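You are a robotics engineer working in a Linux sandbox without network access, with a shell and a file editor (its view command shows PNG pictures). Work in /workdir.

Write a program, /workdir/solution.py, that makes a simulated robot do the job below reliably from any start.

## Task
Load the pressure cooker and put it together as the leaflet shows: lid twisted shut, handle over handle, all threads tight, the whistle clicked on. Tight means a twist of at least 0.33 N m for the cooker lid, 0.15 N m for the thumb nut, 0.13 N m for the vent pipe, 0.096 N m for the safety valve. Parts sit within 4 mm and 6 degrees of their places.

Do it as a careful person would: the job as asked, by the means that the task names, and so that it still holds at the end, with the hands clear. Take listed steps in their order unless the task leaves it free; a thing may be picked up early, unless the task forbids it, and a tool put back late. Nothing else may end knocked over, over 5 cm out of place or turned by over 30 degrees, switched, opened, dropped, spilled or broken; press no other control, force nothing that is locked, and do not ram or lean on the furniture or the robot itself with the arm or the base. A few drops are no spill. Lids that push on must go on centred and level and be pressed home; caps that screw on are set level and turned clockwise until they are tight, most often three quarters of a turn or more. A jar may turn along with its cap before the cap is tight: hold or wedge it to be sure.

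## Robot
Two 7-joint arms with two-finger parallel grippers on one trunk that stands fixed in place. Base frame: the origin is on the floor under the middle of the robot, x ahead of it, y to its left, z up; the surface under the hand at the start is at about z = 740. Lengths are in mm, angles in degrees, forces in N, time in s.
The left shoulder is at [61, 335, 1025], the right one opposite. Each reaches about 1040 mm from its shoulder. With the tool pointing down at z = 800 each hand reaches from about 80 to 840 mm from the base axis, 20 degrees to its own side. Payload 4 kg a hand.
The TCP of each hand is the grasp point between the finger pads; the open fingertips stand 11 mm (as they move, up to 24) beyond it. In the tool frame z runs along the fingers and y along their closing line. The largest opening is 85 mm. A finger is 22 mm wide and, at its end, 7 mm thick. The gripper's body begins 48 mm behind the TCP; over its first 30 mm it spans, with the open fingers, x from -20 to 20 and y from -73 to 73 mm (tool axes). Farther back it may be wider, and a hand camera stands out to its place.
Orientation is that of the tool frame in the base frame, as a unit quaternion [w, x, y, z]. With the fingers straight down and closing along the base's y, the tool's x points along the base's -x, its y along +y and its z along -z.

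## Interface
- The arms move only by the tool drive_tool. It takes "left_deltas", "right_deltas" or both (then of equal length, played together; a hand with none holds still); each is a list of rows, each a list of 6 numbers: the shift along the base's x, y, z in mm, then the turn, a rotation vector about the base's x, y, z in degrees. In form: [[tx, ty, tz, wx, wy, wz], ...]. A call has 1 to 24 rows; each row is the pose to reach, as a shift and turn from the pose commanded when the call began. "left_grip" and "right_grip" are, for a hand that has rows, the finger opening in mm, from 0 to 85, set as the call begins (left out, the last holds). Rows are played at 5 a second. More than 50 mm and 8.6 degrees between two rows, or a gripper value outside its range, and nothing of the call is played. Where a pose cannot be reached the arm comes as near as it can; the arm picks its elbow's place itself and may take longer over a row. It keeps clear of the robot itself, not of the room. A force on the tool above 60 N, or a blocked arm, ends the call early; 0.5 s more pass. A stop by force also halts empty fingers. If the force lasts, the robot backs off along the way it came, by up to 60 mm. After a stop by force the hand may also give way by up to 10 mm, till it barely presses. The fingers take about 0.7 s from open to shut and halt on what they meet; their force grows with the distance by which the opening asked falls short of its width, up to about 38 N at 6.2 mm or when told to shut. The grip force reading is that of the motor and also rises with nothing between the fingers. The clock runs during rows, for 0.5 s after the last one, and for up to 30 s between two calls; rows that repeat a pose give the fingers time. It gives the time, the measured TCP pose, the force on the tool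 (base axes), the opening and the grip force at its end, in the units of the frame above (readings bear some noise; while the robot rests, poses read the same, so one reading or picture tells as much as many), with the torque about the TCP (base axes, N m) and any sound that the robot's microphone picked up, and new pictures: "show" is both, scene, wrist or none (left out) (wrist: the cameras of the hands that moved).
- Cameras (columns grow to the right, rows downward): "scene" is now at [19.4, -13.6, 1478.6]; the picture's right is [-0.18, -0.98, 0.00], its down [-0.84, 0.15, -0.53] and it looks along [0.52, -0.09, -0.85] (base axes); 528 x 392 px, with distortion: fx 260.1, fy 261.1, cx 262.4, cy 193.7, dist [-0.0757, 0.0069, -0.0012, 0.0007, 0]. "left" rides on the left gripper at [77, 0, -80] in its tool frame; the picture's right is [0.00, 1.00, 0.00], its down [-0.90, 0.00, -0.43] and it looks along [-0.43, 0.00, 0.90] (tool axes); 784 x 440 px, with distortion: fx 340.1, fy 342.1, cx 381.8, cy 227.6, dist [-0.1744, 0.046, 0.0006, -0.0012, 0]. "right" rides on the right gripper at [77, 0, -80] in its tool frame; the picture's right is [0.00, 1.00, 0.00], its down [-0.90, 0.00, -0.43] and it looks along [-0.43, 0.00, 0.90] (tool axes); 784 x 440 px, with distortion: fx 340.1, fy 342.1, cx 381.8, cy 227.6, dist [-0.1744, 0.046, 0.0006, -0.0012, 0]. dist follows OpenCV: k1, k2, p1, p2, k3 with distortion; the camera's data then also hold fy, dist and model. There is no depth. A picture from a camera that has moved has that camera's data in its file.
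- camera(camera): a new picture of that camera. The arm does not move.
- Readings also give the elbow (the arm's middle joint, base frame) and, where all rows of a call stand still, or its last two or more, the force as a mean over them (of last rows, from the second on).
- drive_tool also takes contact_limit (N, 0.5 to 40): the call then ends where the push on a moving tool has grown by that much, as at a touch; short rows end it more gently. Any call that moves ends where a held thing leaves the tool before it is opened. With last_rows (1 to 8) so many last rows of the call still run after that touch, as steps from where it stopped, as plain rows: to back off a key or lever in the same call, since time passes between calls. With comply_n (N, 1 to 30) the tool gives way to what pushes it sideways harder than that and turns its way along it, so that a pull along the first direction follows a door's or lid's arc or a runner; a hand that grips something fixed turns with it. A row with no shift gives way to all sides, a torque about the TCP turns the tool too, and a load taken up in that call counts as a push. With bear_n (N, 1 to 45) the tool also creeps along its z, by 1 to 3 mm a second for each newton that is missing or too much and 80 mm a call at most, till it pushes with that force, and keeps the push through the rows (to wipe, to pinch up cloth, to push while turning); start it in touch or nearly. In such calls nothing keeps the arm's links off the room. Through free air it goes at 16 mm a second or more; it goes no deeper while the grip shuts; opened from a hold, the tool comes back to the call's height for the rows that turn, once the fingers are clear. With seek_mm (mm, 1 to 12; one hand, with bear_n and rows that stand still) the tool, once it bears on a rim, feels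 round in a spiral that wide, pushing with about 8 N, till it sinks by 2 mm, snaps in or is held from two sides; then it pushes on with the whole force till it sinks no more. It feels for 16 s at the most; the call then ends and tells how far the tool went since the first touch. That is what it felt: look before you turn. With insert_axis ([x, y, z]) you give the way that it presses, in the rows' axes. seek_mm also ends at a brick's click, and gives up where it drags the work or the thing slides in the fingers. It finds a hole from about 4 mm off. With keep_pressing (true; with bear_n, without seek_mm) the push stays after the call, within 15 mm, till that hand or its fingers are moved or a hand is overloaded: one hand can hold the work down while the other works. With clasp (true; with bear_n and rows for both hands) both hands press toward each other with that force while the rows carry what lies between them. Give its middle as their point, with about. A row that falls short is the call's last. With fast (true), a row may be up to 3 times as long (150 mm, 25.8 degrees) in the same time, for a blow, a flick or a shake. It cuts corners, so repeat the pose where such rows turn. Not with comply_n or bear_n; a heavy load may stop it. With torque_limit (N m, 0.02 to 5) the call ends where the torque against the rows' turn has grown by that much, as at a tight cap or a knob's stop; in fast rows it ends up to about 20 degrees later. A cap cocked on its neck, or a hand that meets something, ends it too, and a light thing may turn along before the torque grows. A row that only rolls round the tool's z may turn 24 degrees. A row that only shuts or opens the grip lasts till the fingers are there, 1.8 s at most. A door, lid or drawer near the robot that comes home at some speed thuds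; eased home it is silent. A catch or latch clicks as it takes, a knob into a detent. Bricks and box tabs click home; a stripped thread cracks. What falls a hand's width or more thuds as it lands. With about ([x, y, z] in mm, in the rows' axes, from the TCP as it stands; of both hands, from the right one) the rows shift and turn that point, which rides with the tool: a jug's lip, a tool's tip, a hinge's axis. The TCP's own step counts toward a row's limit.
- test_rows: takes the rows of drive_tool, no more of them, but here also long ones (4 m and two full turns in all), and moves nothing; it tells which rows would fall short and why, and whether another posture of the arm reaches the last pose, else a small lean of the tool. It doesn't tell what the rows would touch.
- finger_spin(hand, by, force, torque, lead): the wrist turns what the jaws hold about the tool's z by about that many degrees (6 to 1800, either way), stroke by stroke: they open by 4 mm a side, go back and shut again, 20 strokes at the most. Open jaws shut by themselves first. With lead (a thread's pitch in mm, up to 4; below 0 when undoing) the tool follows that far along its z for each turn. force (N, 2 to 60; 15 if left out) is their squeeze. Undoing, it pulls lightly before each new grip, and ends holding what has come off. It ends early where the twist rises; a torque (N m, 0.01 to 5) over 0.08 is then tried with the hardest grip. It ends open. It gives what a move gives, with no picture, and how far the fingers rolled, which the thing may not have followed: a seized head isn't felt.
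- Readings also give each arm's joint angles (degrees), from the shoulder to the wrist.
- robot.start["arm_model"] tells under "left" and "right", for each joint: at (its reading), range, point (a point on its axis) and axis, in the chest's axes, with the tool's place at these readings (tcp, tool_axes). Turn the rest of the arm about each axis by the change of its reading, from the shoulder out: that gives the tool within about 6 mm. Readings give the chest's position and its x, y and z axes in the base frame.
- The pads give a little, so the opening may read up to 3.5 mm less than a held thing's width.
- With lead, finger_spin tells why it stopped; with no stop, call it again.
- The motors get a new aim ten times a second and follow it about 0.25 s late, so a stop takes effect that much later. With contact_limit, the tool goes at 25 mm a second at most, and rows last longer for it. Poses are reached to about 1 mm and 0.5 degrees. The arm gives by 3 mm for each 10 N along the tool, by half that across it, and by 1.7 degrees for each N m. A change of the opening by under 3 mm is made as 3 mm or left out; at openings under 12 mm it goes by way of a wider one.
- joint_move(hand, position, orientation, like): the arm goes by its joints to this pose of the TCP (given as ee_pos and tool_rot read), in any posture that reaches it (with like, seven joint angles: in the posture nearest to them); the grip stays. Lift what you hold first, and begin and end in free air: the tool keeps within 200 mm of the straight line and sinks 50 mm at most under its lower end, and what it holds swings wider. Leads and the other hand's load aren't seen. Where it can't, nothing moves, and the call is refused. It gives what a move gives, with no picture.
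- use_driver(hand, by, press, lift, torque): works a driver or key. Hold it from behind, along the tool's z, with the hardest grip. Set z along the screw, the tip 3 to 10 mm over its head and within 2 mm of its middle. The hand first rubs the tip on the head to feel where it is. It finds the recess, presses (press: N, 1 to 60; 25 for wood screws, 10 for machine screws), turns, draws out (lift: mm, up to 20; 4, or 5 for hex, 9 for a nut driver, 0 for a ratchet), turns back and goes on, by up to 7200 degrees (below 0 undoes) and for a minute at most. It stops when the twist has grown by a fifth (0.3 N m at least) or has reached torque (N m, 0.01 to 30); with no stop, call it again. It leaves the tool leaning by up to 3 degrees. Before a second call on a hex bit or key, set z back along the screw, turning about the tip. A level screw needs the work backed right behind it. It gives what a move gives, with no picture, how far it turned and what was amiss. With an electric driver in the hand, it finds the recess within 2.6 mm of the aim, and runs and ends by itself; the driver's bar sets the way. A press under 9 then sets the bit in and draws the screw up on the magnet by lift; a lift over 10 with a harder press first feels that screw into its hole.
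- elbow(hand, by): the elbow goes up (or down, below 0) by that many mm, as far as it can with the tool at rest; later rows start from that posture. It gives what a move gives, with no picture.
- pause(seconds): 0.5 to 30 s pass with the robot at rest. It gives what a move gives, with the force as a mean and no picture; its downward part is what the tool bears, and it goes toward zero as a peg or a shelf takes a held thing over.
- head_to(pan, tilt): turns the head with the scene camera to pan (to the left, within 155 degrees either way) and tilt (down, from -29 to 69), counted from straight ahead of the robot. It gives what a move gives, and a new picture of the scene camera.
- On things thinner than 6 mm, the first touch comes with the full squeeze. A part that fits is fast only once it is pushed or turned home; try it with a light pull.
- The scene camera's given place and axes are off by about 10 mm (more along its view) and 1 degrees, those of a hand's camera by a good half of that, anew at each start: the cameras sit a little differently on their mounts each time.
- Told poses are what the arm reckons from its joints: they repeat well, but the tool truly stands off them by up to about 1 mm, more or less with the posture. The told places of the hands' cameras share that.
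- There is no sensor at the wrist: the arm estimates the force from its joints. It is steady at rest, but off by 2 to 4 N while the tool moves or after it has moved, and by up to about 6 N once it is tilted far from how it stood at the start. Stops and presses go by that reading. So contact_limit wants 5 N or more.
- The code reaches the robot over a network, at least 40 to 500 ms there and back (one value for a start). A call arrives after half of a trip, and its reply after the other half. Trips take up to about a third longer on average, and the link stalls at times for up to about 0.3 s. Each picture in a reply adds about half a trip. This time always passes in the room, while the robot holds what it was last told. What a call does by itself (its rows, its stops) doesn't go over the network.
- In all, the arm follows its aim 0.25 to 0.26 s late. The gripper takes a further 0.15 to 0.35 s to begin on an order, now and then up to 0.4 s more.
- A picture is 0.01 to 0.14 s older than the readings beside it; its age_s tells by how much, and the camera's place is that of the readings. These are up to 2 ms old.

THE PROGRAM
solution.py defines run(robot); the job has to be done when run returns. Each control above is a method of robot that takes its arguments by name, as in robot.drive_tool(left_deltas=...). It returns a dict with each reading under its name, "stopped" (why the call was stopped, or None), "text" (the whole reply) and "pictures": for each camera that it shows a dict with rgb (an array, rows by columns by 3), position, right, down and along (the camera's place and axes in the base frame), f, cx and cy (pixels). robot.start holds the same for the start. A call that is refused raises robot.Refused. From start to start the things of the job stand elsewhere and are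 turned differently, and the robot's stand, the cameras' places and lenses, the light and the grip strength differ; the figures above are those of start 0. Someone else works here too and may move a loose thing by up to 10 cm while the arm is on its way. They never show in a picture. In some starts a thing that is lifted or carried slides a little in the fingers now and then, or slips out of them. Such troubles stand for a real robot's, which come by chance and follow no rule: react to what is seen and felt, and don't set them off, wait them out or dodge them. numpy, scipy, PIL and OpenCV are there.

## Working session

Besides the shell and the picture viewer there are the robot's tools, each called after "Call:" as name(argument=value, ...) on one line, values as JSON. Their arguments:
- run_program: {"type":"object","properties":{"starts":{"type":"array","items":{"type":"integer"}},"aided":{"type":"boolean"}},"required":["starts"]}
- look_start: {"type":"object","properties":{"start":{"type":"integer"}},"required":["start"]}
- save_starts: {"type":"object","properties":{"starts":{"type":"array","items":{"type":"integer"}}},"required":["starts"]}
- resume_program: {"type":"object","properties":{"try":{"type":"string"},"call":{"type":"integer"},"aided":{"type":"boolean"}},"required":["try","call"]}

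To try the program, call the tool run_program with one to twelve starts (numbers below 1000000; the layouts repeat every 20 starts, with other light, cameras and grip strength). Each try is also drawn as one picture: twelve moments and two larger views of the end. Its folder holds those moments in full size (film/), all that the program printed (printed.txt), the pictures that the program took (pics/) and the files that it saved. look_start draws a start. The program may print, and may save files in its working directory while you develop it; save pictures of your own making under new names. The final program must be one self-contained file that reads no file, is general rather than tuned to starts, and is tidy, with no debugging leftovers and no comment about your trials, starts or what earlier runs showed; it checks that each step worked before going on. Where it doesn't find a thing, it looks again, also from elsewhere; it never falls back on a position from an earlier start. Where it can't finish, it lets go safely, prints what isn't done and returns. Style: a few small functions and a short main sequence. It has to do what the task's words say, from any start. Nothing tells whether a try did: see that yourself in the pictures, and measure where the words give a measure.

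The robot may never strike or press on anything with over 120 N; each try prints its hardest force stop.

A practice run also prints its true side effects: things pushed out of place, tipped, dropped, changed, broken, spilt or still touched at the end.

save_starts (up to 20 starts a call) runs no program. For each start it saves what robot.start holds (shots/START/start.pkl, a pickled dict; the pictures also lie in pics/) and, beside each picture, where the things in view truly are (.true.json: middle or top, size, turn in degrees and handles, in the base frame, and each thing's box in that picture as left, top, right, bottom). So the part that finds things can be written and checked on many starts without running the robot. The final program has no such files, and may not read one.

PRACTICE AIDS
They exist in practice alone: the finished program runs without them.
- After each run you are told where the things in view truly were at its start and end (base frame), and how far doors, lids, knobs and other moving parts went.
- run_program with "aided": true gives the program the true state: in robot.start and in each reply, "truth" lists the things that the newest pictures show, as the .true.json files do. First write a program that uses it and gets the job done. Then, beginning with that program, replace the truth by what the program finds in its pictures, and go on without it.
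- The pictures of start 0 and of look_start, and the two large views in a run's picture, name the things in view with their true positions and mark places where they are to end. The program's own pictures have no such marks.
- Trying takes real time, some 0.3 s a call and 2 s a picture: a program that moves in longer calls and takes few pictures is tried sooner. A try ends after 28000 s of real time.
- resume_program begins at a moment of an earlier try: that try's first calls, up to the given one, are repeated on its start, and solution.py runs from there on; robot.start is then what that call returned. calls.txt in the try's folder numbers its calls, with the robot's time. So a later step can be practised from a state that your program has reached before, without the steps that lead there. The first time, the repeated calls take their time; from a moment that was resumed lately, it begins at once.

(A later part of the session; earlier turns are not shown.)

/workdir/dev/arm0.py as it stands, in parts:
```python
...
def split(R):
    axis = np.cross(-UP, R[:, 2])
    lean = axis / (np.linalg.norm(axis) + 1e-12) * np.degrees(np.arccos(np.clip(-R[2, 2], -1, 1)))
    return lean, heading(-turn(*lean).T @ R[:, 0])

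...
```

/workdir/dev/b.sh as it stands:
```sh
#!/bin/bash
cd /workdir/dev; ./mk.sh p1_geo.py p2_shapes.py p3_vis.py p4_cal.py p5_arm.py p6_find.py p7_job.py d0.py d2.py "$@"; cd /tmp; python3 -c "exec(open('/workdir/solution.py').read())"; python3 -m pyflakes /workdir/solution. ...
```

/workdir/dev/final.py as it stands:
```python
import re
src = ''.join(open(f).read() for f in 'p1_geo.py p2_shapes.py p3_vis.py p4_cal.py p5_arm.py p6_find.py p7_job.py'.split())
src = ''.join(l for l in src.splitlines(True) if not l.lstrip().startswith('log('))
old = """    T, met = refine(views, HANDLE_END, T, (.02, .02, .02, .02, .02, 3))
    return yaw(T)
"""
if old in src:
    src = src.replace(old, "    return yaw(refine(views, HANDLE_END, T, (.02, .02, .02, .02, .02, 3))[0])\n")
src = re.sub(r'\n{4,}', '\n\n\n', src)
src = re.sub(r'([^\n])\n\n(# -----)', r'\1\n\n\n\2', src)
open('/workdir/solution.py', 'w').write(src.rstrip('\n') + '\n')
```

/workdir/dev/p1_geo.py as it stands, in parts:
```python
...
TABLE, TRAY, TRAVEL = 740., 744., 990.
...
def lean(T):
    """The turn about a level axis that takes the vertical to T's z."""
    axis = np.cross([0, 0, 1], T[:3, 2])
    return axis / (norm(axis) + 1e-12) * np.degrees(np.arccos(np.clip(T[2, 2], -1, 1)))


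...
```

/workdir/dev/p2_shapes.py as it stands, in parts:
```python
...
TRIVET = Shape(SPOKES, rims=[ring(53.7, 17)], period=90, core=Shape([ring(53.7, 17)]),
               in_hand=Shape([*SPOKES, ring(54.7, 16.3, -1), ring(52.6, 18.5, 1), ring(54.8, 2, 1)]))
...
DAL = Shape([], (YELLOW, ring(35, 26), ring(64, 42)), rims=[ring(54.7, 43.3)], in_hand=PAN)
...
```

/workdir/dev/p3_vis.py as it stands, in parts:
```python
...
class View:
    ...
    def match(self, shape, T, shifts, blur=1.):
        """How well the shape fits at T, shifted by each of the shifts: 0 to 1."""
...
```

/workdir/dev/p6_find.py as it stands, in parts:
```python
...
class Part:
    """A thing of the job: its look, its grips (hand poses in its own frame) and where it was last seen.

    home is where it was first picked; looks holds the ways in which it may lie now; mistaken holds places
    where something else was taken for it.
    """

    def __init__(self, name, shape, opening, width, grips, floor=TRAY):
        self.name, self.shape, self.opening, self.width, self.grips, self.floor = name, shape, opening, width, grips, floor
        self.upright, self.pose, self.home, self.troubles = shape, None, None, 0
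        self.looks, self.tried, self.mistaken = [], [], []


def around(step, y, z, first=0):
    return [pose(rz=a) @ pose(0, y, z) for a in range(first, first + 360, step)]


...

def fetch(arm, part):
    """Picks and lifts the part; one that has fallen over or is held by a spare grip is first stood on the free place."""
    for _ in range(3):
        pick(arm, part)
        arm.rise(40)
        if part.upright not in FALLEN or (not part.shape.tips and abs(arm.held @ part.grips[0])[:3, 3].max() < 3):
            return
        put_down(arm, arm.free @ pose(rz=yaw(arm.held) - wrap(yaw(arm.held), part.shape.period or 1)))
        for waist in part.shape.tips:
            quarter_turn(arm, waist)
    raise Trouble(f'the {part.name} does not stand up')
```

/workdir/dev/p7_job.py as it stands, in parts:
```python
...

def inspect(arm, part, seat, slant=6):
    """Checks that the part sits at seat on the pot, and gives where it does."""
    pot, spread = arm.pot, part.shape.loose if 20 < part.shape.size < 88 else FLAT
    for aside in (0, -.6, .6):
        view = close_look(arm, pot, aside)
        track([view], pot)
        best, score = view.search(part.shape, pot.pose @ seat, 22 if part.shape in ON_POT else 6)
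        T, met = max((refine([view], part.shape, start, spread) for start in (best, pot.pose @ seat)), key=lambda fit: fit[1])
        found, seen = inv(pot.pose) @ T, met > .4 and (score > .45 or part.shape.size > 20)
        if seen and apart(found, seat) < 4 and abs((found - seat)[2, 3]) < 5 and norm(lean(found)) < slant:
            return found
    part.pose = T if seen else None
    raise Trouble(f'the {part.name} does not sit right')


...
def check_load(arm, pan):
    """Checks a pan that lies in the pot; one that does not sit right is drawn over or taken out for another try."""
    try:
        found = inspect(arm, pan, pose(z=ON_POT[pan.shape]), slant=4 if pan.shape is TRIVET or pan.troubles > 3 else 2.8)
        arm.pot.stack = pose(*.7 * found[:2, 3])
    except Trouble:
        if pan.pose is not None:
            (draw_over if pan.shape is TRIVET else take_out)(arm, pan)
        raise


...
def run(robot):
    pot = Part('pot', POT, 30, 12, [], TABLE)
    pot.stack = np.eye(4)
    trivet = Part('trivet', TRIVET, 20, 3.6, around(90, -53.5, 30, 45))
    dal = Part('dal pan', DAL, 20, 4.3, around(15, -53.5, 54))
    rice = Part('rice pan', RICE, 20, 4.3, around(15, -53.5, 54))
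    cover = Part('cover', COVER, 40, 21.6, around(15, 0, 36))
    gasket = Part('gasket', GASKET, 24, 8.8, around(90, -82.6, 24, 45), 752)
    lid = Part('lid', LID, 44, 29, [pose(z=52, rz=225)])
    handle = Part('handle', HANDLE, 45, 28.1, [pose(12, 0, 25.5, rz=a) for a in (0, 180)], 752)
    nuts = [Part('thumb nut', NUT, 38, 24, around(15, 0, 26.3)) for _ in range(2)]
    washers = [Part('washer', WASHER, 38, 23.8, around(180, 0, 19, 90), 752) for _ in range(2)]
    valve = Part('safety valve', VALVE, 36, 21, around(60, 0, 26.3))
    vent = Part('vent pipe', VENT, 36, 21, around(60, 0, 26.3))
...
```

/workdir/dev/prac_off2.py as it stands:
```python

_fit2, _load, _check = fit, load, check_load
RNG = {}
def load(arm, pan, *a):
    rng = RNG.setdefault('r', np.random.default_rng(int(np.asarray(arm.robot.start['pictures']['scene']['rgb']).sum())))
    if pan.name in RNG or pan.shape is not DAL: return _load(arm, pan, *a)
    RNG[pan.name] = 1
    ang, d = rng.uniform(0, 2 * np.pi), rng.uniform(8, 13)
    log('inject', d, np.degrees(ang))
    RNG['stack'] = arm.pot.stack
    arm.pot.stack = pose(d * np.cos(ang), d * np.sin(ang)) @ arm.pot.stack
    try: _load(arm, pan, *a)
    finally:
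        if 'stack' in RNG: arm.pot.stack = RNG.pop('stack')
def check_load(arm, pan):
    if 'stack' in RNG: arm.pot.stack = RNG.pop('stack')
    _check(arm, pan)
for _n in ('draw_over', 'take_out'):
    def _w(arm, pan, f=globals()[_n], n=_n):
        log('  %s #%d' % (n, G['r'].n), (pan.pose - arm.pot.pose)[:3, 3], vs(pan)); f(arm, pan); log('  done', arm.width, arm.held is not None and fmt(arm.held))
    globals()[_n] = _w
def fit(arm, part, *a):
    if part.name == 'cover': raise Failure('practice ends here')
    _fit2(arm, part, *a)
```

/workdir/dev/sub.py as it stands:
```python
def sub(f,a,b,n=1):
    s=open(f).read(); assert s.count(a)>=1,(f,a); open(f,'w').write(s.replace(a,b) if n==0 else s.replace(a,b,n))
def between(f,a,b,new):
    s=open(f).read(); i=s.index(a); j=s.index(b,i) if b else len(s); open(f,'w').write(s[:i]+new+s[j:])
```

Call:
run_program(starts=[341,345,347,354], aided=true)

```text
start 341: the program ran to its end; ended at 325 s after 202 calls; force stops 0; side effects: none; picture: runs/066_start341/film.png
truly, at the start (base frame, mm): pressure cooker middle [592.0, -19.0, 805.0], turned -91.0 degrees; ring trivet middle [488.0, -202.0, 752.0], turned -91.0 degrees; dal pan middle [648.0, -231.0, 765.0], turned -91.0 degrees; rice pan middle [492.0, -360.0, 765.0], turned -91.0 degrees; pan cover middle [489.0, 234.0, 757.0], turned -93.0 degrees; gasket middle [648.0, -231.0, 755.0], turned -91.0 degrees; lid handle middle [640.0, 188.0, 758.0], turned -93.0 degrees; fibre washer middle [466.0, 438.0, 753.0], turned -93.0 degrees; fibre washer middle [464.0, 386.0, 753.0], turned -93.0 degrees; cooker lid middle [647.0, 340.0, 770.0], turned 177.0 degrees; thumb nut middle [519.0, 432.0, 750.0], turned -93.0 degrees;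 thumb nut middle [517.0, 380.0, 750.0], turned -93.0 degrees; vent pipe middle [696.0, -390.0, 760.0], turned -91.0 degrees; safety valve middle [477.0, 331.0, 752.0], turned -93.0 degrees; whistle weight middle [621.0, -389.0, 761.0], turned -91.0 degrees; cooker lid tray middle [586.0, 311.0, 746.0], turned -93.0 degrees
truly, at the end (base frame, mm): pressure cooker middle [583.0, 4.0, 805.0], turned -91.0 degrees; ring trivet middle [530.0, 4.0, 752.0], turned 81.0 degrees; rice pan middle [530.0, 4.0, 815.0], turned -54.0 degrees; pan cover middle [489.0, 234.0, 757.0], turned -93.0 degrees; gasket middle [648.0, -231.0, 755.0], turned -91.0 degrees; lid handle middle [640.0, 188.0, 758.0], turned -93.0 degrees; fibre washer middle [466.0, 438.0, 753.0], turned -93.0 degrees; fibre washer middle [464.0, 386.0, 753.0], turned -93.0 degrees; cooker lid middle [647.0, 340.0, 770.0], turned 177.0 degrees; thumb nut middle [519.0, 432.0, 750.0], turned -93.0 degrees; thumb nut middle [517.0, 380.0, 750.0], turned -93.0 degrees; vent pipe middle [696.0, -390.0, 760.0], turned -91.0 degrees; safety valve middle [477.0, 331.0, 752.0], turned -93.0 degrees; whistle weight middle [621.0, -389.0, 761.0], turned -91.0 degrees; cooker lid tray middle [586.0, 311.0, 746.0], turned -93.0 degrees; cooker pans tray middle [583.0, -283.0, 746.0], turned -91.0 degrees
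the dal pan does not sit right
Stopped, as practice ends here. Not done: cover, lid, washer, washer, thumb nut, thumb nut, safety valve, handle, gasket, whistle, vent pipe

start 345: the program ran to its end; ended at 221 s after 140 calls; force stops 0; side effects: none; picture: runs/066_start345/film.png
truly, at the start (base frame, mm): pressure cooker middle [484.0, 4.0, 805.0], turned -90.0 degrees; ring trivet middle [337.0, -226.0, 752.0], turned -91.0 degrees; dal pan middle [497.0, -255.0, 765.0], turned -91.0 degrees; rice pan middle [341.0, -384.0, 765.0], turned -91.0 degrees; pan cover middle [350.0, 221.0, 757.0], turned -93.0 degrees; gasket middle [497.0, -255.0, 755.0], turned -91.0 degrees; lid handle middle [501.0, 175.0, 758.0], turned -93.0 degrees; fibre washer middle [328.0, 425.0, 753.0], turned -93.0 degrees; fibre washer middle [325.0, 373.0, 753.0], turned -93.0 degrees; cooker lid middle [508.0, 327.0, 770.0], turned 177.0 degrees; thumb nut middle [380.0, 419.0, 750.0], turned -93.0 degrees; thumb nut middle [378.0, 367.0, 750.0], turned -93.0 degrees; vent pipe middle [546.0, -414.0, 760.0], turned -91.0 degrees; safety valve middle [302.0, 328.0, 752.0], turned 176.0 degrees; whistle weight middle [471.0, -413.0, 761.0], turned -91.0 degrees; cooker lid tray middle [447.0, 298.0, 746.0], turned -93.0 degrees
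truly, at the end (base frame, mm): pressure cooker middle [484.0, 4.0, 805.0], turned -90.0 degrees; rice pan middle [433.0, 3.0, 815.0], turned -51.0 degrees; pan cover middle [350.0, 221.0, 757.0], turned -93.0 degrees; gasket middle [496.0, -254.0, 755.0], turned -91.0 degrees; lid handle middle [501.0, 175.0, 758.0], turned -93.0 degrees; fibre washer middle [328.0, 425.0, 753.0], turned -93.0 degrees; fibre washer middle [325.0, 373.0, 753.0], turned -93.0 degrees; cooker lid middle [508.0, 327.0, 770.0], turned 177.0 degrees; thumb nut middle [380.0, 419.0, 750.0], turned -93.0 degrees; thumb nut middle [378.0, 367.0, 750.0], turned -93.0 degrees; vent pipe middle [546.0, -414.0, 760.0], turned -91.0 degrees; safety valve middle [302.0, 328.0, 752.0], turned 176.0 degrees; whistle weight middle [471.0, -413.0, 761.0], turned -91.0 degrees; cooker pans tray middle [432.0, -307.0, 746.0], turned -91.0 degrees; cooker lid tray middle [447.0, 298.0, 746.0], turned -93.0 degrees
the dal pan slipped from the fingers
Stopped, as practice ends here. Not done: cover, lid, washer, washer, thumb nut, thumb nut, safety valve, handle, gasket, whistle, vent pipe

start 347: the program ran to its end; ended at 335 s after 183 calls; force stops 0; side effects: none; picture: runs/066_start347/film.png
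truly, at the start (base frame, mm): pressure cooker middle [563.0, -78.0, 805.0], turned -94.0 degrees; ring trivet middle [435.0, -312.0, 752.0], turned -87.0 degrees; dal pan middle [596.0, -332.0, 765.0], turned -87.0 degrees; rice pan middle [448.0, -470.0, 765.0], turned -87.0 degrees; pan cover middle [439.0, 130.0, 757.0], turned -95.0 degrees; gasket middle [596.0, -332.0, 755.0], turned -87.0 degrees; lid handle middle [705.0, 59.0, 756.0], turned 83.0 degrees; fibre washer middle [426.0, 335.0, 753.0], turned -95.0 degrees; fibre washer middle [421.0, 283.0, 753.0], turned -95.0 degrees; cooker lid middle [602.0, 230.0, 770.0], turned 175.0 degrees; thumb nut middle [478.0, 327.0, 750.0], turned -95.0 degrees; thumb nut middle [473.0, 275.0, 750.0], turned -95.0 degrees; vent pipe middle [654.0, -488.0, 760.0], turned -87.0 degrees; safety valve middle [469.0, 229.0, 752.0], turned -118.0 degrees; whistle weight middle [579.0, -491.0, 761.0], turned -87.0 degrees; cooker lid tray middle [539.0, 203.0, 746.0], turned -95.0 degrees
truly, at the end (base frame, mm): pressure cooker middle [535.0, -59.0, 805.0], turned -94.0 degrees; rice pan middle [484.0, -57.0, 821.0], turned -38.0 degrees; pan cover middle [439.0, 130.0, 757.0], turned -95.0 degrees; gasket middle [596.0, -332.0, 755.0], turned -87.0 degrees; lid handle middle [705.0, 59.0, 756.0], turned 83.0 degrees; fibre washer middle [426.0, 335.0, 753.0], turned -95.0 degrees; fibre washer middle [421.0, 283.0, 753.0], turned -95.0 degrees; cooker lid middle [602.0, 230.0, 770.0], turned 175.0 degrees; thumb nut middle [478.0, 327.0, 750.0], turned -95.0 degrees; thumb nut middle [473.0, 275.0, 750.0], turned -95.0 degrees; vent pipe middle [654.0, -488.0, 760.0], turned -87.0 degrees; safety valve middle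 [469.0, 229.0, 752.0], turned -118.0 degrees; whistle weight middle [579.0, -491.0, 761.0], turned -87.0 degrees; cooker pans tray middle [534.0, -388.0, 746.0], turned -87.0 degrees; cooker lid tray middle [539.0, 203.0, 746.0], turned -95.0 degrees
the dal pan does not sit right
Stopped, as practice ends here. Not done: cover, lid, washer, washer, thumb nut, thumb nut, safety valve, handle, gasket, whistle, vent pipe

start 354: the program ran to its end; ended at 336 s after 207 calls; force stops 0; side effects: none; picture: runs/066_start354/film.png
truly, at the start (base frame, mm): pressure cooker middle [667.0, 90.0, 805.0], turned -101.0 degrees; ring trivet middle [539.0, -120.0, 752.0], turned -91.0 degrees; dal pan middle [698.0, -149.0, 765.0], turned -91.0 degrees; rice pan middle [542.0, -278.0, 765.0], turned -91.0 degrees; pan cover middle [544.0, 322.0, 757.0], turned -91.0 degrees; gasket middle [698.0, -149.0, 755.0], turned -91.0 degrees; lid handle middle [696.0, 281.0, 758.0], turned -91.0 degrees; fibre washer middle [516.0, 525.0, 753.0], turned -91.0 degrees; fibre washer middle [515.0, 473.0, 753.0], turned -91.0 degrees; cooker lid middle [699.0, 433.0, 770.0], turned 179.0 degrees; thumb nut middle [569.0, 521.0, 750.0], turned -91.0 degrees; thumb nut middle [568.0, 469.0, 750.0], turned -91.0 degrees; vent pipe middle [747.0, -308.0, 760.0], turned -91.0 degrees; safety valve middle [526.0, 403.0, 752.0], turned 73.0 degrees; whistle weight middle [672.0, -307.0, 761.0], turned -91.0 degrees; cooker lid tray middle [638.0, 402.0, 746.0], turned -91.0 degrees
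truly, at the end (base frame, mm): pressure cooker middle [614.0, 91.0, 805.0], turned -101.0 degrees; ring trivet middle [562.0, 100.0, 752.0], turned -3.0 degrees; dal pan middle [563.0, 99.0, 777.0], turned 97.0 degrees; rice pan middle [563.0, 100.0, 815.0], turned -66.0 degrees; pan cover middle [544.0, 322.0, 757.0], turned -91.0 degrees; gasket middle [698.0, -149.0, 755.0], turned -91.0 degrees; lid handle middle [696.0, 281.0, 758.0], turned -91.0 degrees; fibre washer middle [516.0, 525.0, 753.0], turned -91.0 degrees; fibre washer middle [515.0, 473.0, 753.0], turned -91.0 degrees; cooker lid middle [699.0, 433.0, 770.0], turned 179.0 degrees; thumb nut middle [569.0, 521.0, 750.0], turned -91.0 degrees; thumb nut middle [568.0, 469.0, 750.0], turned -91.0 degrees; vent pipe middle [747.0, -308.0, 760.0], turned -91.0 degrees; safety valve middle [526.0, 403.0, 752.0], turned 73.0 degrees; whistle weight middle [672.0, -307.0, 761.0], turned -91.0 degrees; cooker lid tray middle [638.0, 402.0, 746.0], turned -91.0 degrees
the trivet has slid in the fingers
the dal pan does not sit right
Stopped, as practice ends here. Not done: cover, lid, washer, washer, thumb nut, thumb nut, safety valve, handle, gasket, whistle, vent pipe
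```

```bash
cd /workdir/runs; for d in 066_*; do echo == $d; grep -E "^==|inject|inspect|take_out|draw_over|done|  !|locate" $d/dev.txt | cut -c1-150; done; sed -n '/== dal/,$p' 066_start347/dev.txt | cut -c1-170
```

```text
== 066_start341
  locate 23 [537.4 -18.8 740.0] y-0.9 t0.0 err [-1.1 -0.8 -0. ] 0.1 met 0.99
  locate 37 [579.6 -25.6 740.0] y-0.9 t0.0 err [ 0.1 -0.6 -0. ] 0.1 met 0.99
  locate 39 [579.3 -26.0 740.0] y-0.9 t0.0 err [-0.2 -1.  -0. ] 0.1 met 0.98
  locate 51 [529.1 4.2 740.0] y-1.3 t0.0 err [-0.4  0.3 -0. ] -0.3 met 0.99
== trivet #69 t122
  inspect [0.4 -0.5 0.5] y-8.4 t1.6 | [530.6 3.8 744.6] y-9.8 t1.6 err [ 0.6 -0.2  0.6] -0.8
== dal pan #94 t167
inject 8.588840512503218 343.8526105919192
  !inspect #127: the dal pan does not sit right
  take_out #127 [ 6.3 -4.1 19.4] [536.7 0.2 759.4] y-1.4 t5.8 err [ 1.7 -0.8  0.4] tt10
  done 4.3 [1.4 47.5 -63.6] y-0.5 t9.9
  locate 143 [529.6 4.9 740.0] y-1.5 t0.0 err [ 0.1 -0.1  0. ] -0.5 met 0.97
  inspect [1.8 -1.9 0.2] y-0.0 t0.5 | [531.5 3.0 756.3] y-1.5 t0.5 err [ 1.5 -0.   0.3]
== rice pan #172 t284
  inspect [1.1 -1.0 -1.1] y0.0 t0.3 | [530.8 3.9 793.0] y-1.5 t0.3 err [ 0.8 -0.1 -1. ]
== 066_start345
== trivet #38 t76
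  inspect [0.6 0.7 -0.4] y-2.2 t0.9 | [430.5 5.2 743.6] y-2.5 t0.9 err [-0.5  0.2 -0.4] 0.5
== dal pan #64 t117
inject 12.655789936513795 12.760847968919341
  locate 80 [429.3 3.7 740.0] y-0.2 t0.0 err [-1.2 -0.3  0. ] -0.2 met 0.96
  inspect [1.9 -1.4 -0.8] y0.0 t0.7 | [431.8 3.5 755.2] y-0.3 t0.7 err [-0.2  1.5 -0.8]
== rice pan #109 t181
  inspect [1.9 -0.8 -1.4] y-0.0 t0.9 | [431.6 4.0 792.6] y-0.3 t0.9 err [-1.4  1.  -1.4]
== 066_start347
  locate 22 [509.6 -73.8 740.0] y-4.1 t0.0 err [-0.1  0.5  0. ] -0.1 met 0.99
  locate 34 [482.3 -53.5 740.0] y-4.0 t0.0 err [-0.3  0.8  0. ] 0.0 met 0.99
== trivet #52 t110
  inspect [1.4 -0.3 -1.5] y-5.7 t0.6 | [486.7 -53.1 742.5] y-10.3 t0.6 err [ 2.7  1.9 -1.5] -0.3
== dal pan #76 t154
inject 12.486826886241667 183.27635068254574
  !inspect #107: the dal pan does not sit right
  take_out #107 [-8.3 -5.2 18.2] [474.8 -56.4 758.3] y-5.4 t6.5 err [ 1.8  0.6 -1.7] tt11
  done 4.0 [3.6 -53.3 -56.4] y-1.2 t8.6
  locate 124 [483.6 -53.7 740.0] y-4.8 t0.0 err [2.  1.5 0. ] -0.8 met 0.98
  inspect [2.9 -1.4 4.2] y-0.0 t1.5 | [486.5 -55.4 760.3] y-4.8 t1.5 err [ 2.5  1.6 -1.7] tt2
== rice pan #153 t287
  inspect [2.4 -0.7 4.3] y0.0 t2.3 | [486.3 -54.7 798.3] y-4.8 t2.3 err [ 2.3  2.3 -1.7] tt2
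== 066_start354
  locate 22 [613.2 99.9 740.0] y-10.9 t0.0 err [-1.3 -0.3 -0. ] 0.1 met 0.98
  locate 34 [561.0 101.0 740.0] y-10.8 t0.0 err [-0.5 -0.2  0. ] 0.2 met 0.98
== trivet #52 t95
  locate 75 [561.5 99.7 740.0] y-10.9 t0.0 err [-0.  -1.5  0. ] 0.1 met 0.94
  inspect [1.0 -0.0 0.3] y6.9 t1.7 | [562.5 99.5 744.3] y-4.1 t1.7 err [-0.5 -1.5  0.3] -1.1
== dal pan #101 t179
inject 9.900381872741708 249.76298637583662
  !inspect #134: the dal pan does not sit right
  take_out #134 [-0.1 -3.8 19. ] [561.6 95.9 759.1] y-10.9 t3.3 err [ 0.6 -2.1  0.1] tt6
  done 4.5 [-0.0 51.4 -61.2] y0.3 t2.4
  locate 150 [561.3 99.7 740.0] y-10.9 t0.0 err [-0.2 -1.5  0. ] 0.1 met 0.98
  inspect [1.9 -1.0 0.0] y0.0 t1.0 | [563.3 98.5 756.1] y-10.9 t1.0 err [ 0.3 -0.5  0.1]
== rice pan #179 t296
  inspect [1.3 -1.2 -0.9] y-0.0 t0.2 | [562.5 98.5 793.1] y-11.0 t0.2 err [-0.5 -1.5 -0.9]
== dal pan #76 t154
  measure [78, 80] [599.3 -331.8 744.0] y0.0 t0.0 err [3.3 0.2 0. ] met 1.00 0.97
  picked #85 w 4.5 held [0.0 53.5 -54.0] y-180.0 t0.0 yaw -180 j7 -3
inject 12.486826886241667 183.27635068254574
  #88 held [-0.7 53.4 -53.8] y-179.6 t0.1 | [457.3 -98.4 910.1] y34.2 t0.2 err [2.3 1.6 0.1] tt1
  track [88] [485.8 -52.8 740.0] y-4.7 t0.0 err [3.2 1.5 0. ] -0.7 met 0.89
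  #90 held [-0.9 52.9 -53.5] y-179.4 t0.1 | [473.9 -52.0 879.7] y34.4 t0.2 err [2.9 2.  0.7] tt1
  track [88, 90] [485.8 -52.7 740.0] y-4.8 t0.0 err [3.2 1.5 0. ] -0.8 met 0.89 0.88
  lower #95 True [475.7 -54.0 769.2] y34.4 t14.0 [ 1.2 -1.5 -0.7]
  track [103] [483.1 -50.9 740.0] y-5.4 t0.0 err [2.4 1.4 0. ] -0.4 met 1.00
  track [105] [483.1 -50.7 740.0] y-5.4 t0.0 err [2.4 1.6 0. ] -0.4 met 0.96
  track [107] [483.1 -51.2 740.0] y-5.4 t0.0 err [2.4 1.2 0. ] -0.4 met 0.95
  !inspect #107: the dal pan does not sit right
  take_out #107 [-8.3 -5.2 18.2] [474.8 -56.4 758.3] y-5.4 t6.5 err [ 1.8  0.6 -1.7] tt11
  #113 held [3.6 -53.3 -56.4] y-1.2 t8.6 | [480.4 -54.1 889.4] y-147.3 t8.7 err [ 0.4 -0.1  0.4] tt9
  done 4.0 [3.6 -53.3 -56.4] y-1.2 t8.6
  locate 124 [483.6 -53.7 740.0] y-4.8 t0.0 err [2.  1.5 0. ] -0.8 met 0.98
  measure [126, 128] [602.2 -330.6 744.0] y0.0 t0.0 err [3.2 0.4 0. ] met 1.00 0.97
  picked #133 w 3.5 held [0.0 53.5 -53.4] y180.0 t0.0 yaw 180 j7 -10
  #136 held [-1.5 53.2 -53.7] y-179.1 t0.3 | [468.7 -100.2 909.6] y34.5 t0.2 err [ 2.7  1.8 -0.4] tt1
  track [136] [484.0 -53.8 740.0] y-4.8 t0.0 err [2.4 1.4 0. ] -0.8 met 0.92
  #138 held [-1.4 53.3 -52.9] y-179.1 t0.5 | [484.9 -54.2 880.4] y34.5 t0.1 err [2.9 1.8 0.4] tt1
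  track [136, 138] [484.1 -53.7 740.0] y-4.9 t0.0 err [2.5 1.6 0. ] -0.9 met 0.90 0.91
  lower #145 False [487.8 -55.6 767.3] y34.5 t13.7 [-2.3 -1.   2. ]
  track [153] [483.7 -53.7 740.0] y-4.8 t0.0 err [2.1 1.5 0. ] -0.8 met 1.00
  inspect [2.9 -1.4 4.2] y-0.0 t1.5 | [486.5 -55.4 760.3] y-4.8 t1.5 err [ 2.5  1.6 -1.7] tt2
== rice pan #153 t287
  measure [155, 157] [451.5 -470.8 744.0] y-0.0 t0.0 err [ 3.5 -0.8 -0. ] met 0.96 0.89
  picked #162 w 4.5 held [-0.0 53.5 -53.8] y-165.0 t0.0 yaw 165 j7 -8
  #165 held [-0.9 53.2 -54.4] y-164.2 t1.2 | [470.0 -100.5 909.9] y49.4 t0.9 err [ 3.   1.5 -0.1] tt1
  track [165] [484.3 -53.9 740.0] y-4.7 t0.0 err [2.7 1.3 0. ] -0.7 met 0.93
  #167 held [-0.9 52.9 -55.3] y-164.0 t1.6 | [486.5 -54.7 879.8] y49.5 t0.5 err [ 2.5  1.3 -0.2] tt1
  track [165, 167] [484.3 -53.9 740.0] y-4.9 t0.0 err [2.7 1.4 0. ] -0.9 met 0.95 0.95
  lower #174 True [486.5 -55.0 798.3] y49.4 t1.9 [-1.7 -1.6 -1. ]
  track [179] [483.9 -53.8 740.0] y-4.8 t0.0 err [2.3 1.5 0. ] -0.8 met 1.00
  inspect [2.4 -0.7 4.3] y0.0 t2.3 | [486.3 -54.7 798.3] y-4.8 t2.3 err [ 2.3  2.3 -1.7] tt2
clock 335.1
```

```bash
cd /workdir/runs; python3 - <<'E'
import glob,re,numpy as np,collections
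S=collections.defaultdict(list)
for f in glob.glob('0[45]*/dev.txt'):
    name=None
    for l in open(f):
        if l.startswith('=='): name=l[3:].split(' #')[0]
        m=re.match(r'  inspect \[(\S+) (\S+) (\S+)\] y\S+ t(\S+)',l)
        if m: S[name].append([np.hypot(float(m[1]),float(m[2])),float(m[3]),float(m[4])])
for k,v in S.items():
    v=np.array(v); print(k,len(v),'xy',np.sort(v[:,0])[-3:].round(1),'z',np.sort(v[:,1])[:3],np.sort(v[:,1])[-3:],'tilt',np.sort(v[:,2])[-4:])
E
```

```text
trivet 102 xy [1.8 2.1 2.3] z [-4.8 -4.6 -3.7] [1.  1.  1.6] tilt [3.2 3.2 3.2 3.2]
dal pan 102 xy [3.2 3.3 3.9] z [-2.  -1.2 -1.1] [1.2 1.3 1.8] tilt [3.6 3.7 4.1 4.4]
rice pan 102 xy [3.4 3.5 3.8] z [-2.6 -2.4 -2.2] [1.  1.2 1.6] tilt [3.8 4.8 5.  5. ]
cover 71 xy [3.  3.2 3.3] z [0.  0.  0.1] [2.6 2.7 3.3] tilt [1.4 2.  2.1 3.6]
gasket 71 xy [0.9 0.9 2.2] z [0.  0.1 0.3] [2.7 3.1 3.5] tilt [2.8 2.9 3.2 3.3]
handle 71 xy [0.9 1.  1.1] z [-0. -0. -0.] [-0. -0. -0.] tilt [0. 0. 0. 0.]
washer 136 xy [0.9 0.9 1.1] z [-0.  0. -0.] [-0. -0. -0.] tilt [0. 0. 0. 0.]
whistle 65 xy [2.  2.1 2.4] z [ 0.  0. -0.] [0. 0. 0.] tilt [0. 0. 0. 0.]
```

```bash
cd /workdir/runs; python3 - <<'E'
import glob,re,numpy as np,collections
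n=collections.Counter()
for f in sorted(glob.glob('0[45]*/dev.txt')):
    name=None
    for l in open(f):
        if l.startswith('=='): name=l[3:].split(' #')[0]
        m=re.match(r'  inspect \[(\S+) (\S+) (\S+)\] y\S+ t(\S+)',l)
        if m and name in('dal pan','rice pan','trivet'):
            n[f[:3]]+=name=='dal pan'
            if (float(m[4])>2 and name!='trivet') or abs(float(m[3]))>2.5: print(f[:14],name,l.strip()[8:])
print(n)
E
```

```text
041_start79/de trivet [-0.7 0.1 -4.6] y-19.0 t2.5 | [430.9 -30.2 739.4] y-4.7 t2.5 err [-1.1  0.8 -4.6] -0.7
041_start95/de trivet [0.1 0.5 -2.7] y-17.4 t3.2 | [540.1 26.1 741.3] y-8.0 t3.2 err [ 0.1  2.1 -2.7] -0.0
042_start135/d trivet [0.8 1.1 -3.1] y-18.2 t2.7 | [541.1 25.9 740.9] y-8.9 t2.7 err [ 0.1  0.9 -3.1] -0.9
043_start159/d dal pan [-1.2 2.6 1.3] y0.0 t3.6 | [430.3 -27.7 757.3] y14.2 t3.6 err [-0.7  0.3 -1.7] tt4
043_start159/d rice pan [-1.1 3.1 1.6] y-0.0 t5.0 | [429.9 -27.0 795.7] y14.2 t5.0 err [-1.1  1.  -1.3] tt5
044_start162/d dal pan [0.2 3.9 1.2] y-0.0 t4.4 | [431.7 7.4 757.3] y14.7 t4.4 err [-0.3  0.4 -1.7] tt5
044_start162/d rice pan [0.7 1.4 0.9] y-0.0 t5.0 | [432.4 5.3 795.0] y14.6 t5.0 err [-0.6  1.3 -2. ] tt5
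044_start164/d dal pan [-1.9 2.7 1.8] y0.0 t3.7 | [444.8 94.9 757.9] y-12.1 t3.7 err [-1.2 -0.1 -1.1] tt4
044_start164/d rice pan [-2.3 2.2 0.8] y0.0 t3.8 | [444.2 94.6 794.8] y-12.1 t3.8 err [-1.8  0.6 -2.2] tt3
044_start178/d trivet [-1.6 -1.7 -3.7] y-20.0 t2.2 | [469.7 -20.7 740.3] y-7.5 t2.2 err [-1.3 -0.7 -3.7] -0.5
044_start179/d trivet [0.4 0.9 -2.7] y-19.3 t3.2 | [432.6 -28.4 741.3] y-5.1 t3.2 err [-0.4  1.6 -2.7] -0.1
045_start162/d dal pan [-0.2 3.2 1.1] y0.0 t4.1 | [431.3 6.3 757.1] y14.7 t4.1 err [-0.7  0.3 -1.9] tt5
045_start162/d rice pan [-1.2 3.6 1.2] y-0.0 t4.8 | [430.0 6.9 795.3] y14.6 t4.8 err [-1.   0.9 -1.7] tt4
049_start204/d rice pan [-0.1 0.9 1.0] y-0.0 t2.8 | [446.9 93.2 795.1] y-12.0 t2.8 err [-1.1  0.2 -1.9] tt3
049_start210/d rice pan [0.8 2.1 0.8] y0.0 t3.4 | [550.2 116.5 794.8] y3.4 t3.4 err [-0.8  1.5 -2.2] tt3
050_start222/d trivet [-0.1 0.1 -4.8] y-17.3 t2.5 | [433.1 5.1 739.2] y-2.9 t2.5 err [ 0.1  2.1 -4.8] -0.9
050_start238/d rice pan [-0.0 -2.5 -2.6] y0.0 t0.8 | [471.1 -21.2 791.3] y12.3 t0.8 err [-0.9  0.8 -2.7]
Counter({'041': 12, '042': 12, '043': 12, '044': 12, '049': 12, '056': 12, '050': 11, '045': 10, '046': 9})
```

```bash
cd /workdir/dev; cat > z16.py <<'E'
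from sub import *
sub('p7_job.py', '''def inspect(arm, part, seat, slant=6):
    """Checks that the part sits at seat on the pot, and gives where it does."""''', '''def inspect(arm, part, seat, limit=5):
    """Checks that the part sits at seat on the pot, and gives where it does; limit bounds its rise and its slant."""''')
sub('p7_job.py', "abs((found - seat)[2, 3]) < 5 and norm(lean(found)) < slant:", "-6 < (found - seat)[2, 3] < limit and norm(lean(found)) < limit:")
sub('p7_job.py', "slant=4 if pan.shape is TRIVET or pan.troubles > 3 else 2.8)", "4 if pan.shape is TRIVET or pan.troubles > 3 else 2.8)")
sub('p7_job.py', """            else:
                fetch(arm, part)
                step(arm, part, *details)
""", """            else:
                if part.troubles and part.under:
                    check_load(arm, part.under)
                fetch(arm, part)
                step(arm, part, *details)
""")
sub('p7_job.py', """    dal = Part('dal pan', DAL, 20, 4.3, around(15, -53.5, 54))
""", """    dal = Part('dal pan', DAL, 20, 4.3, around(15, -53.5, 54), under=trivet)
""")
sub('p6_find.py', """    where something else was taken for it.
""", """    where something else was taken for it; under is a part that it may push aside when it goes in badly.
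""")
sub('p6_find.py', "grips, floor=TRAY):", "grips, floor=TRAY, under=None):")
sub('p6_find.py', "self.upright, self.pose, self.home, self.troubles = shape, None, None, 0", "self.upright, self.under, self.pose, self.home, self.troubles = shape, under, None, None, 0")
E
PYTHONPATH=. python3 z16.py; ./b.sh prac_off2.py
```

```text
(no output)
```

Call:
run_program(starts=[347,342,356,349], aided=true)

```text
start 347: the program ran to its end; ended at 368 s after 204 calls; force stops 0; side effects: none; picture: runs/067_start347/film.png
truly, at the start (base frame, mm): pressure cooker middle [563.0, -78.0, 805.0], turned -94.0 degrees; ring trivet middle [435.0, -312.0, 752.0], turned -87.0 degrees; dal pan middle [596.0, -332.0, 765.0], turned -87.0 degrees; rice pan middle [448.0, -470.0, 765.0], turned -87.0 degrees; pan cover middle [439.0, 130.0, 757.0], turned -95.0 degrees; gasket middle [596.0, -332.0, 755.0], turned -87.0 degrees; lid handle middle [705.0, 59.0, 756.0], turned 83.0 degrees; fibre washer middle [426.0, 335.0, 753.0], turned -95.0 degrees; fibre washer middle [421.0, 283.0, 753.0], turned -95.0 degrees; cooker lid middle [602.0, 230.0, 770.0], turned 175.0 degrees; thumb nut middle [478.0, 327.0, 750.0], turned -95.0 degrees; thumb nut middle [473.0, 275.0, 750.0], turned -95.0 degrees; vent pipe middle [654.0, -488.0, 760.0], turned -87.0 degrees; safety valve middle [469.0, 229.0, 752.0], turned -118.0 degrees; whistle weight middle [579.0, -491.0, 761.0], turned -87.0 degrees; cooker lid tray middle [539.0, 203.0, 746.0], turned -95.0 degrees
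truly, at the end (base frame, mm): pressure cooker middle [534.0, -58.0, 805.0], turned -94.0 degrees; rice pan middle [481.0, -55.0, 815.0], turned -38.0 degrees; pan cover middle [439.0, 130.0, 757.0], turned -95.0 degrees; gasket middle [596.0, -332.0, 755.0], turned -87.0 degrees; lid handle middle [705.0, 59.0, 756.0], turned 83.0 degrees; fibre washer middle [426.0, 335.0, 753.0], turned -95.0 degrees; fibre washer middle [421.0, 283.0, 753.0], turned -95.0 degrees; cooker lid middle [602.0, 230.0, 770.0], turned 175.0 degrees; thumb nut middle [478.0, 327.0, 750.0], turned -95.0 degrees; thumb nut middle [473.0, 275.0, 750.0], turned -95.0 degrees; vent pipe middle [654.0, -488.0, 760.0], turned -87.0 degrees; safety valve middle [469.0, 229.0, 752.0], turned -118.0 degrees; whistle weight middle [579.0, -491.0, 761.0], turned -87.0 degrees; cooker pans tray middle [534.0, -388.0, 746.0], turned -87.0 degrees; cooker lid tray middle [539.0, 203.0, 746.0], turned -95.0 degrees
the dal pan does not sit right
the trivet does not sit right
Stopped, as practice ends here. Not done: cover, lid, washer, washer, thumb nut, thumb nut, safety valve, handle, gasket, whistle, vent pipe

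start 342: the program ran to its end; ended at 304 s after 175 calls; force stops 0; side effects: none; picture: runs/067_start342/film.png
truly, at the start (base frame, mm): pressure cooker middle [484.0, 18.0, 805.0], turned -75.0 degrees; ring trivet middle [348.0, -214.0, 752.0], turned -94.0 degrees; dal pan middle [506.0, -252.0, 765.0], turned -94.0 degrees; rice pan middle [343.0, -372.0, 765.0], turned -94.0 degrees; pan cover middle [367.0, 251.0, 757.0], turned -85.0 degrees; gasket middle [506.0, -252.0, 755.0], turned -94.0 degrees; lid handle middle [603.0, 207.0, 758.0], turned 88.0 degrees; fibre washer middle [317.0, 450.0, 753.0], turned -85.0 degrees; fibre washer middle [321.0, 398.0, 753.0], turned -85.0 degrees; cooker lid middle [509.0, 378.0, 770.0], turned -175.0 degrees; thumb nut middle [370.0, 452.0, 750.0], turned -85.0 degrees; thumb nut middle [374.0, 400.0, 750.0], turned -85.0 degrees; vent pipe middle [546.0, -413.0, 760.0], turned -94.0 degrees; safety valve middle [312.0, 356.0, 752.0], turned 21.0 degrees; whistle weight middle [471.0, -408.0, 761.0], turned -94.0 degrees; cooker pans tray middle [438.0, -300.0, 746.0], turned -94.0 degrees
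truly, at the end (base frame, mm): pressure cooker middle [484.0, 16.0, 805.0], turned -74.0 degrees; rice pan middle [434.0, 1.0, 815.0], turned -51.0 degrees; pan cover middle [367.0, 251.0, 757.0], turned -85.0 degrees; gasket middle [506.0, -252.0, 755.0], turned -94.0 degrees; lid handle middle [603.0, 207.0, 758.0], turned 88.0 degrees; fibre washer middle [317.0, 450.0, 753.0], turned -85.0 degrees; fibre washer middle [321.0, 398.0, 753.0], turned -85.0 degrees; cooker lid middle [509.0, 378.0, 770.0], turned -175.0 degrees; thumb nut middle [370.0, 452.0, 750.0], turned -85.0 degrees; thumb nut middle [374.0, 400.0, 750.0], turned -85.0 degrees; vent pipe middle [546.0, -413.0, 760.0], turned -94.0 degrees; safety valve middle [312.0, 356.0, 752.0], turned 21.0 degrees; whistle weight middle [471.0, -407.0, 761.0], turned -94.0 degrees; cooker lid tray middle [452.0, 341.0, 746.0], turned -85.0 degrees; cooker pans tray middle [438.0, -300.0, 746.0], turned -94.0 degrees
the dal pan does not sit right
Stopped, as practice ends here. Not done: cover, lid, washer, washer, thumb nut, thumb nut, safety valve, handle, gasket, whistle, vent pipe

start 356: the program ran to its end; ended at 281 s after 174 calls; force stops 0; side effects: none; picture: runs/067_start356/film.png
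truly, at the start (base frame, mm): pressure cooker middle [556.0, 4.0, 805.0], turned -104.0 degrees; ring trivet middle [452.0, -214.0, 752.0], turned -90.0 degrees; dal pan middle [612.0, -241.0, 765.0], turned -90.0 degrees; rice pan middle [458.0, -372.0, 765.0], turned -90.0 degrees; pan cover middle [467.0, 245.0, 757.0], turned -84.0 degrees; gasket middle [612.0, -241.0, 755.0], turned -90.0 degrees; lid handle middle [703.0, 222.0, 758.0], turned 105.0 degrees; fibre washer middle [413.0, 443.0, 753.0], turned -84.0 degrees; fibre washer middle [419.0, 391.0, 753.0], turned -84.0 degrees; cooker lid middle [607.0, 375.0, 770.0], turned -174.0 degrees; thumb nut middle [466.0, 446.0, 750.0], turned -84.0 degrees; thumb nut middle [472.0, 394.0, 750.0], turned -84.0 degrees; vent pipe middle [663.0, -399.0, 760.0], turned -90.0 degrees; safety valve middle [440.0, 339.0, 752.0], turned -84.0 degrees; whistle weight middle [588.0, -399.0, 761.0], turned -90.0 degrees; cooker lid tray middle [551.0, 337.0, 746.0], turned -84.0 degrees
truly, at the end (base frame, mm): pressure cooker middle [556.0, 4.0, 805.0], turned -104.0 degrees; rice pan middle [505.0, 15.0, 815.0], turned -52.0 degrees; pan cover middle [467.0, 245.0, 757.0], turned -84.0 degrees; gasket middle [612.0, -241.0, 755.0], turned -90.0 degrees; lid handle middle [703.0, 222.0, 758.0], turned 105.0 degrees; fibre washer middle [413.0, 443.0, 753.0], turned -84.0 degrees; fibre washer middle [419.0, 391.0, 753.0], turned -84.0 degrees; cooker lid middle [607.0, 375.0, 770.0], turned -174.0 degrees; thumb nut middle [466.0, 446.0, 750.0], turned -84.0 degrees; thumb nut middle [472.0, 394.0, 750.0], turned -84.0 degrees; vent pipe middle [663.0, -399.0, 760.0], turned -90.0 degrees; safety valve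 middle [440.0, 339.0, 752.0], turned -84.0 degrees; whistle weight middle [588.0, -399.0, 761.0], turned -90.0 degrees; cooker lid tray middle [551.0, 337.0, 746.0], turned -84.0 degrees; cooker pans tray middle [548.0, -294.0, 746.0], turned -90.0 degrees
the dal pan does not sit right
Stopped, as practice ends here. Not done: cover, lid, washer, washer, thumb nut, thumb nut, safety valve, handle, gasket, whistle, vent pipe

start 349: the program ran to its end; ended at 308 s after 173 calls; force stops 0; side effects: none; picture: runs/067_start349/film.png
truly, at the start (base frame, mm): pressure cooker middle [589.0, 100.0, 805.0], turned -98.0 degrees; ring trivet middle [496.0, -103.0, 752.0], turned -89.0 degrees; dal pan middle [657.0, -128.0, 765.0], turned -89.0 degrees; rice pan middle [505.0, -261.0, 765.0], turned -89.0 degrees; pan cover middle [504.0, 329.0, 757.0], turned -88.0 degrees; gasket middle [657.0, -128.0, 755.0], turned -89.0 degrees; lid handle middle [658.0, 295.0, 758.0], turned -88.0 degrees; fibre washer middle [466.0, 531.0, 753.0], turned -88.0 degrees; fibre washer middle [468.0, 479.0, 753.0], turned -88.0 degrees; cooker lid middle [654.0, 447.0, 770.0], turned -178.0 degrees; thumb nut middle [519.0, 529.0, 750.0], turned -88.0 degrees; thumb nut middle [521.0, 477.0, 750.0], turned -88.0 degrees; vent pipe middle [710.0, -285.0, 760.0], turned -89.0 degrees; safety valve middle [502.0, 424.0, 752.0], turned 173.0 degrees; whistle weight middle [635.0, -286.0, 761.0], turned -89.0 degrees; cooker pans tray middle [593.0, -181.0, 746.0], turned -89.0 degrees
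truly, at the end (base frame, mm): pressure cooker middle [589.0, 100.0, 805.0], turned -98.0 degrees; rice pan middle [538.0, 105.0, 815.0], turned -62.0 degrees; pan cover middle [504.0, 329.0, 757.0], turned -88.0 degrees; gasket middle [657.0, -128.0, 755.0], turned -89.0 degrees; lid handle middle [658.0, 295.0, 758.0], turned -88.0 degrees; fibre washer middle [466.0, 531.0, 753.0], turned -88.0 degrees; fibre washer middle [468.0, 479.0, 753.0], turned -88.0 degrees; cooker lid middle [654.0, 447.0, 770.0], turned -178.0 degrees; thumb nut middle [519.0, 529.0, 750.0], turned -88.0 degrees; thumb nut middle [521.0, 477.0, 750.0], turned -88.0 degrees; vent pipe middle [710.0, -285.0, 760.0], turned -89.0 degrees; safety valve middle [502.0, 424.0, 752.0], turned 173.0 degrees; whistle weight middle [635.0, -286.0, 761.0], turned -89.0 degrees; cooker lid tray middle [595.0, 413.0, 746.0], turned -88.0 degrees; cooker pans tray middle [593.0, -181.0, 746.0], turned -89.0 degrees
the dal pan does not sit right
Stopped, as practice ends here. Not done: cover, lid, washer, washer, thumb nut, thumb nut, safety valve, handle, gasket, whistle, vent pipe
```

```bash
cd /workdir/dev; mkdir -p bak068; cp p[1-7]_*.py bak068/; python3 final.py; python3 lint.py; cp ../solution.py final_068.py; wc ../solution.py; grep -n "log(\|truth\|open(" ../solution.py; awk 'length>130' ../solution.py | wc -l
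```

```text
unused in misses {'weight'}
stored only: []
 1264  7845 59258 ../solution.py
226:                                 -np.log(top) / .5, np.log(low) / .4, -np.clip((top - low) / top, .05, .3) / .1])
5
```

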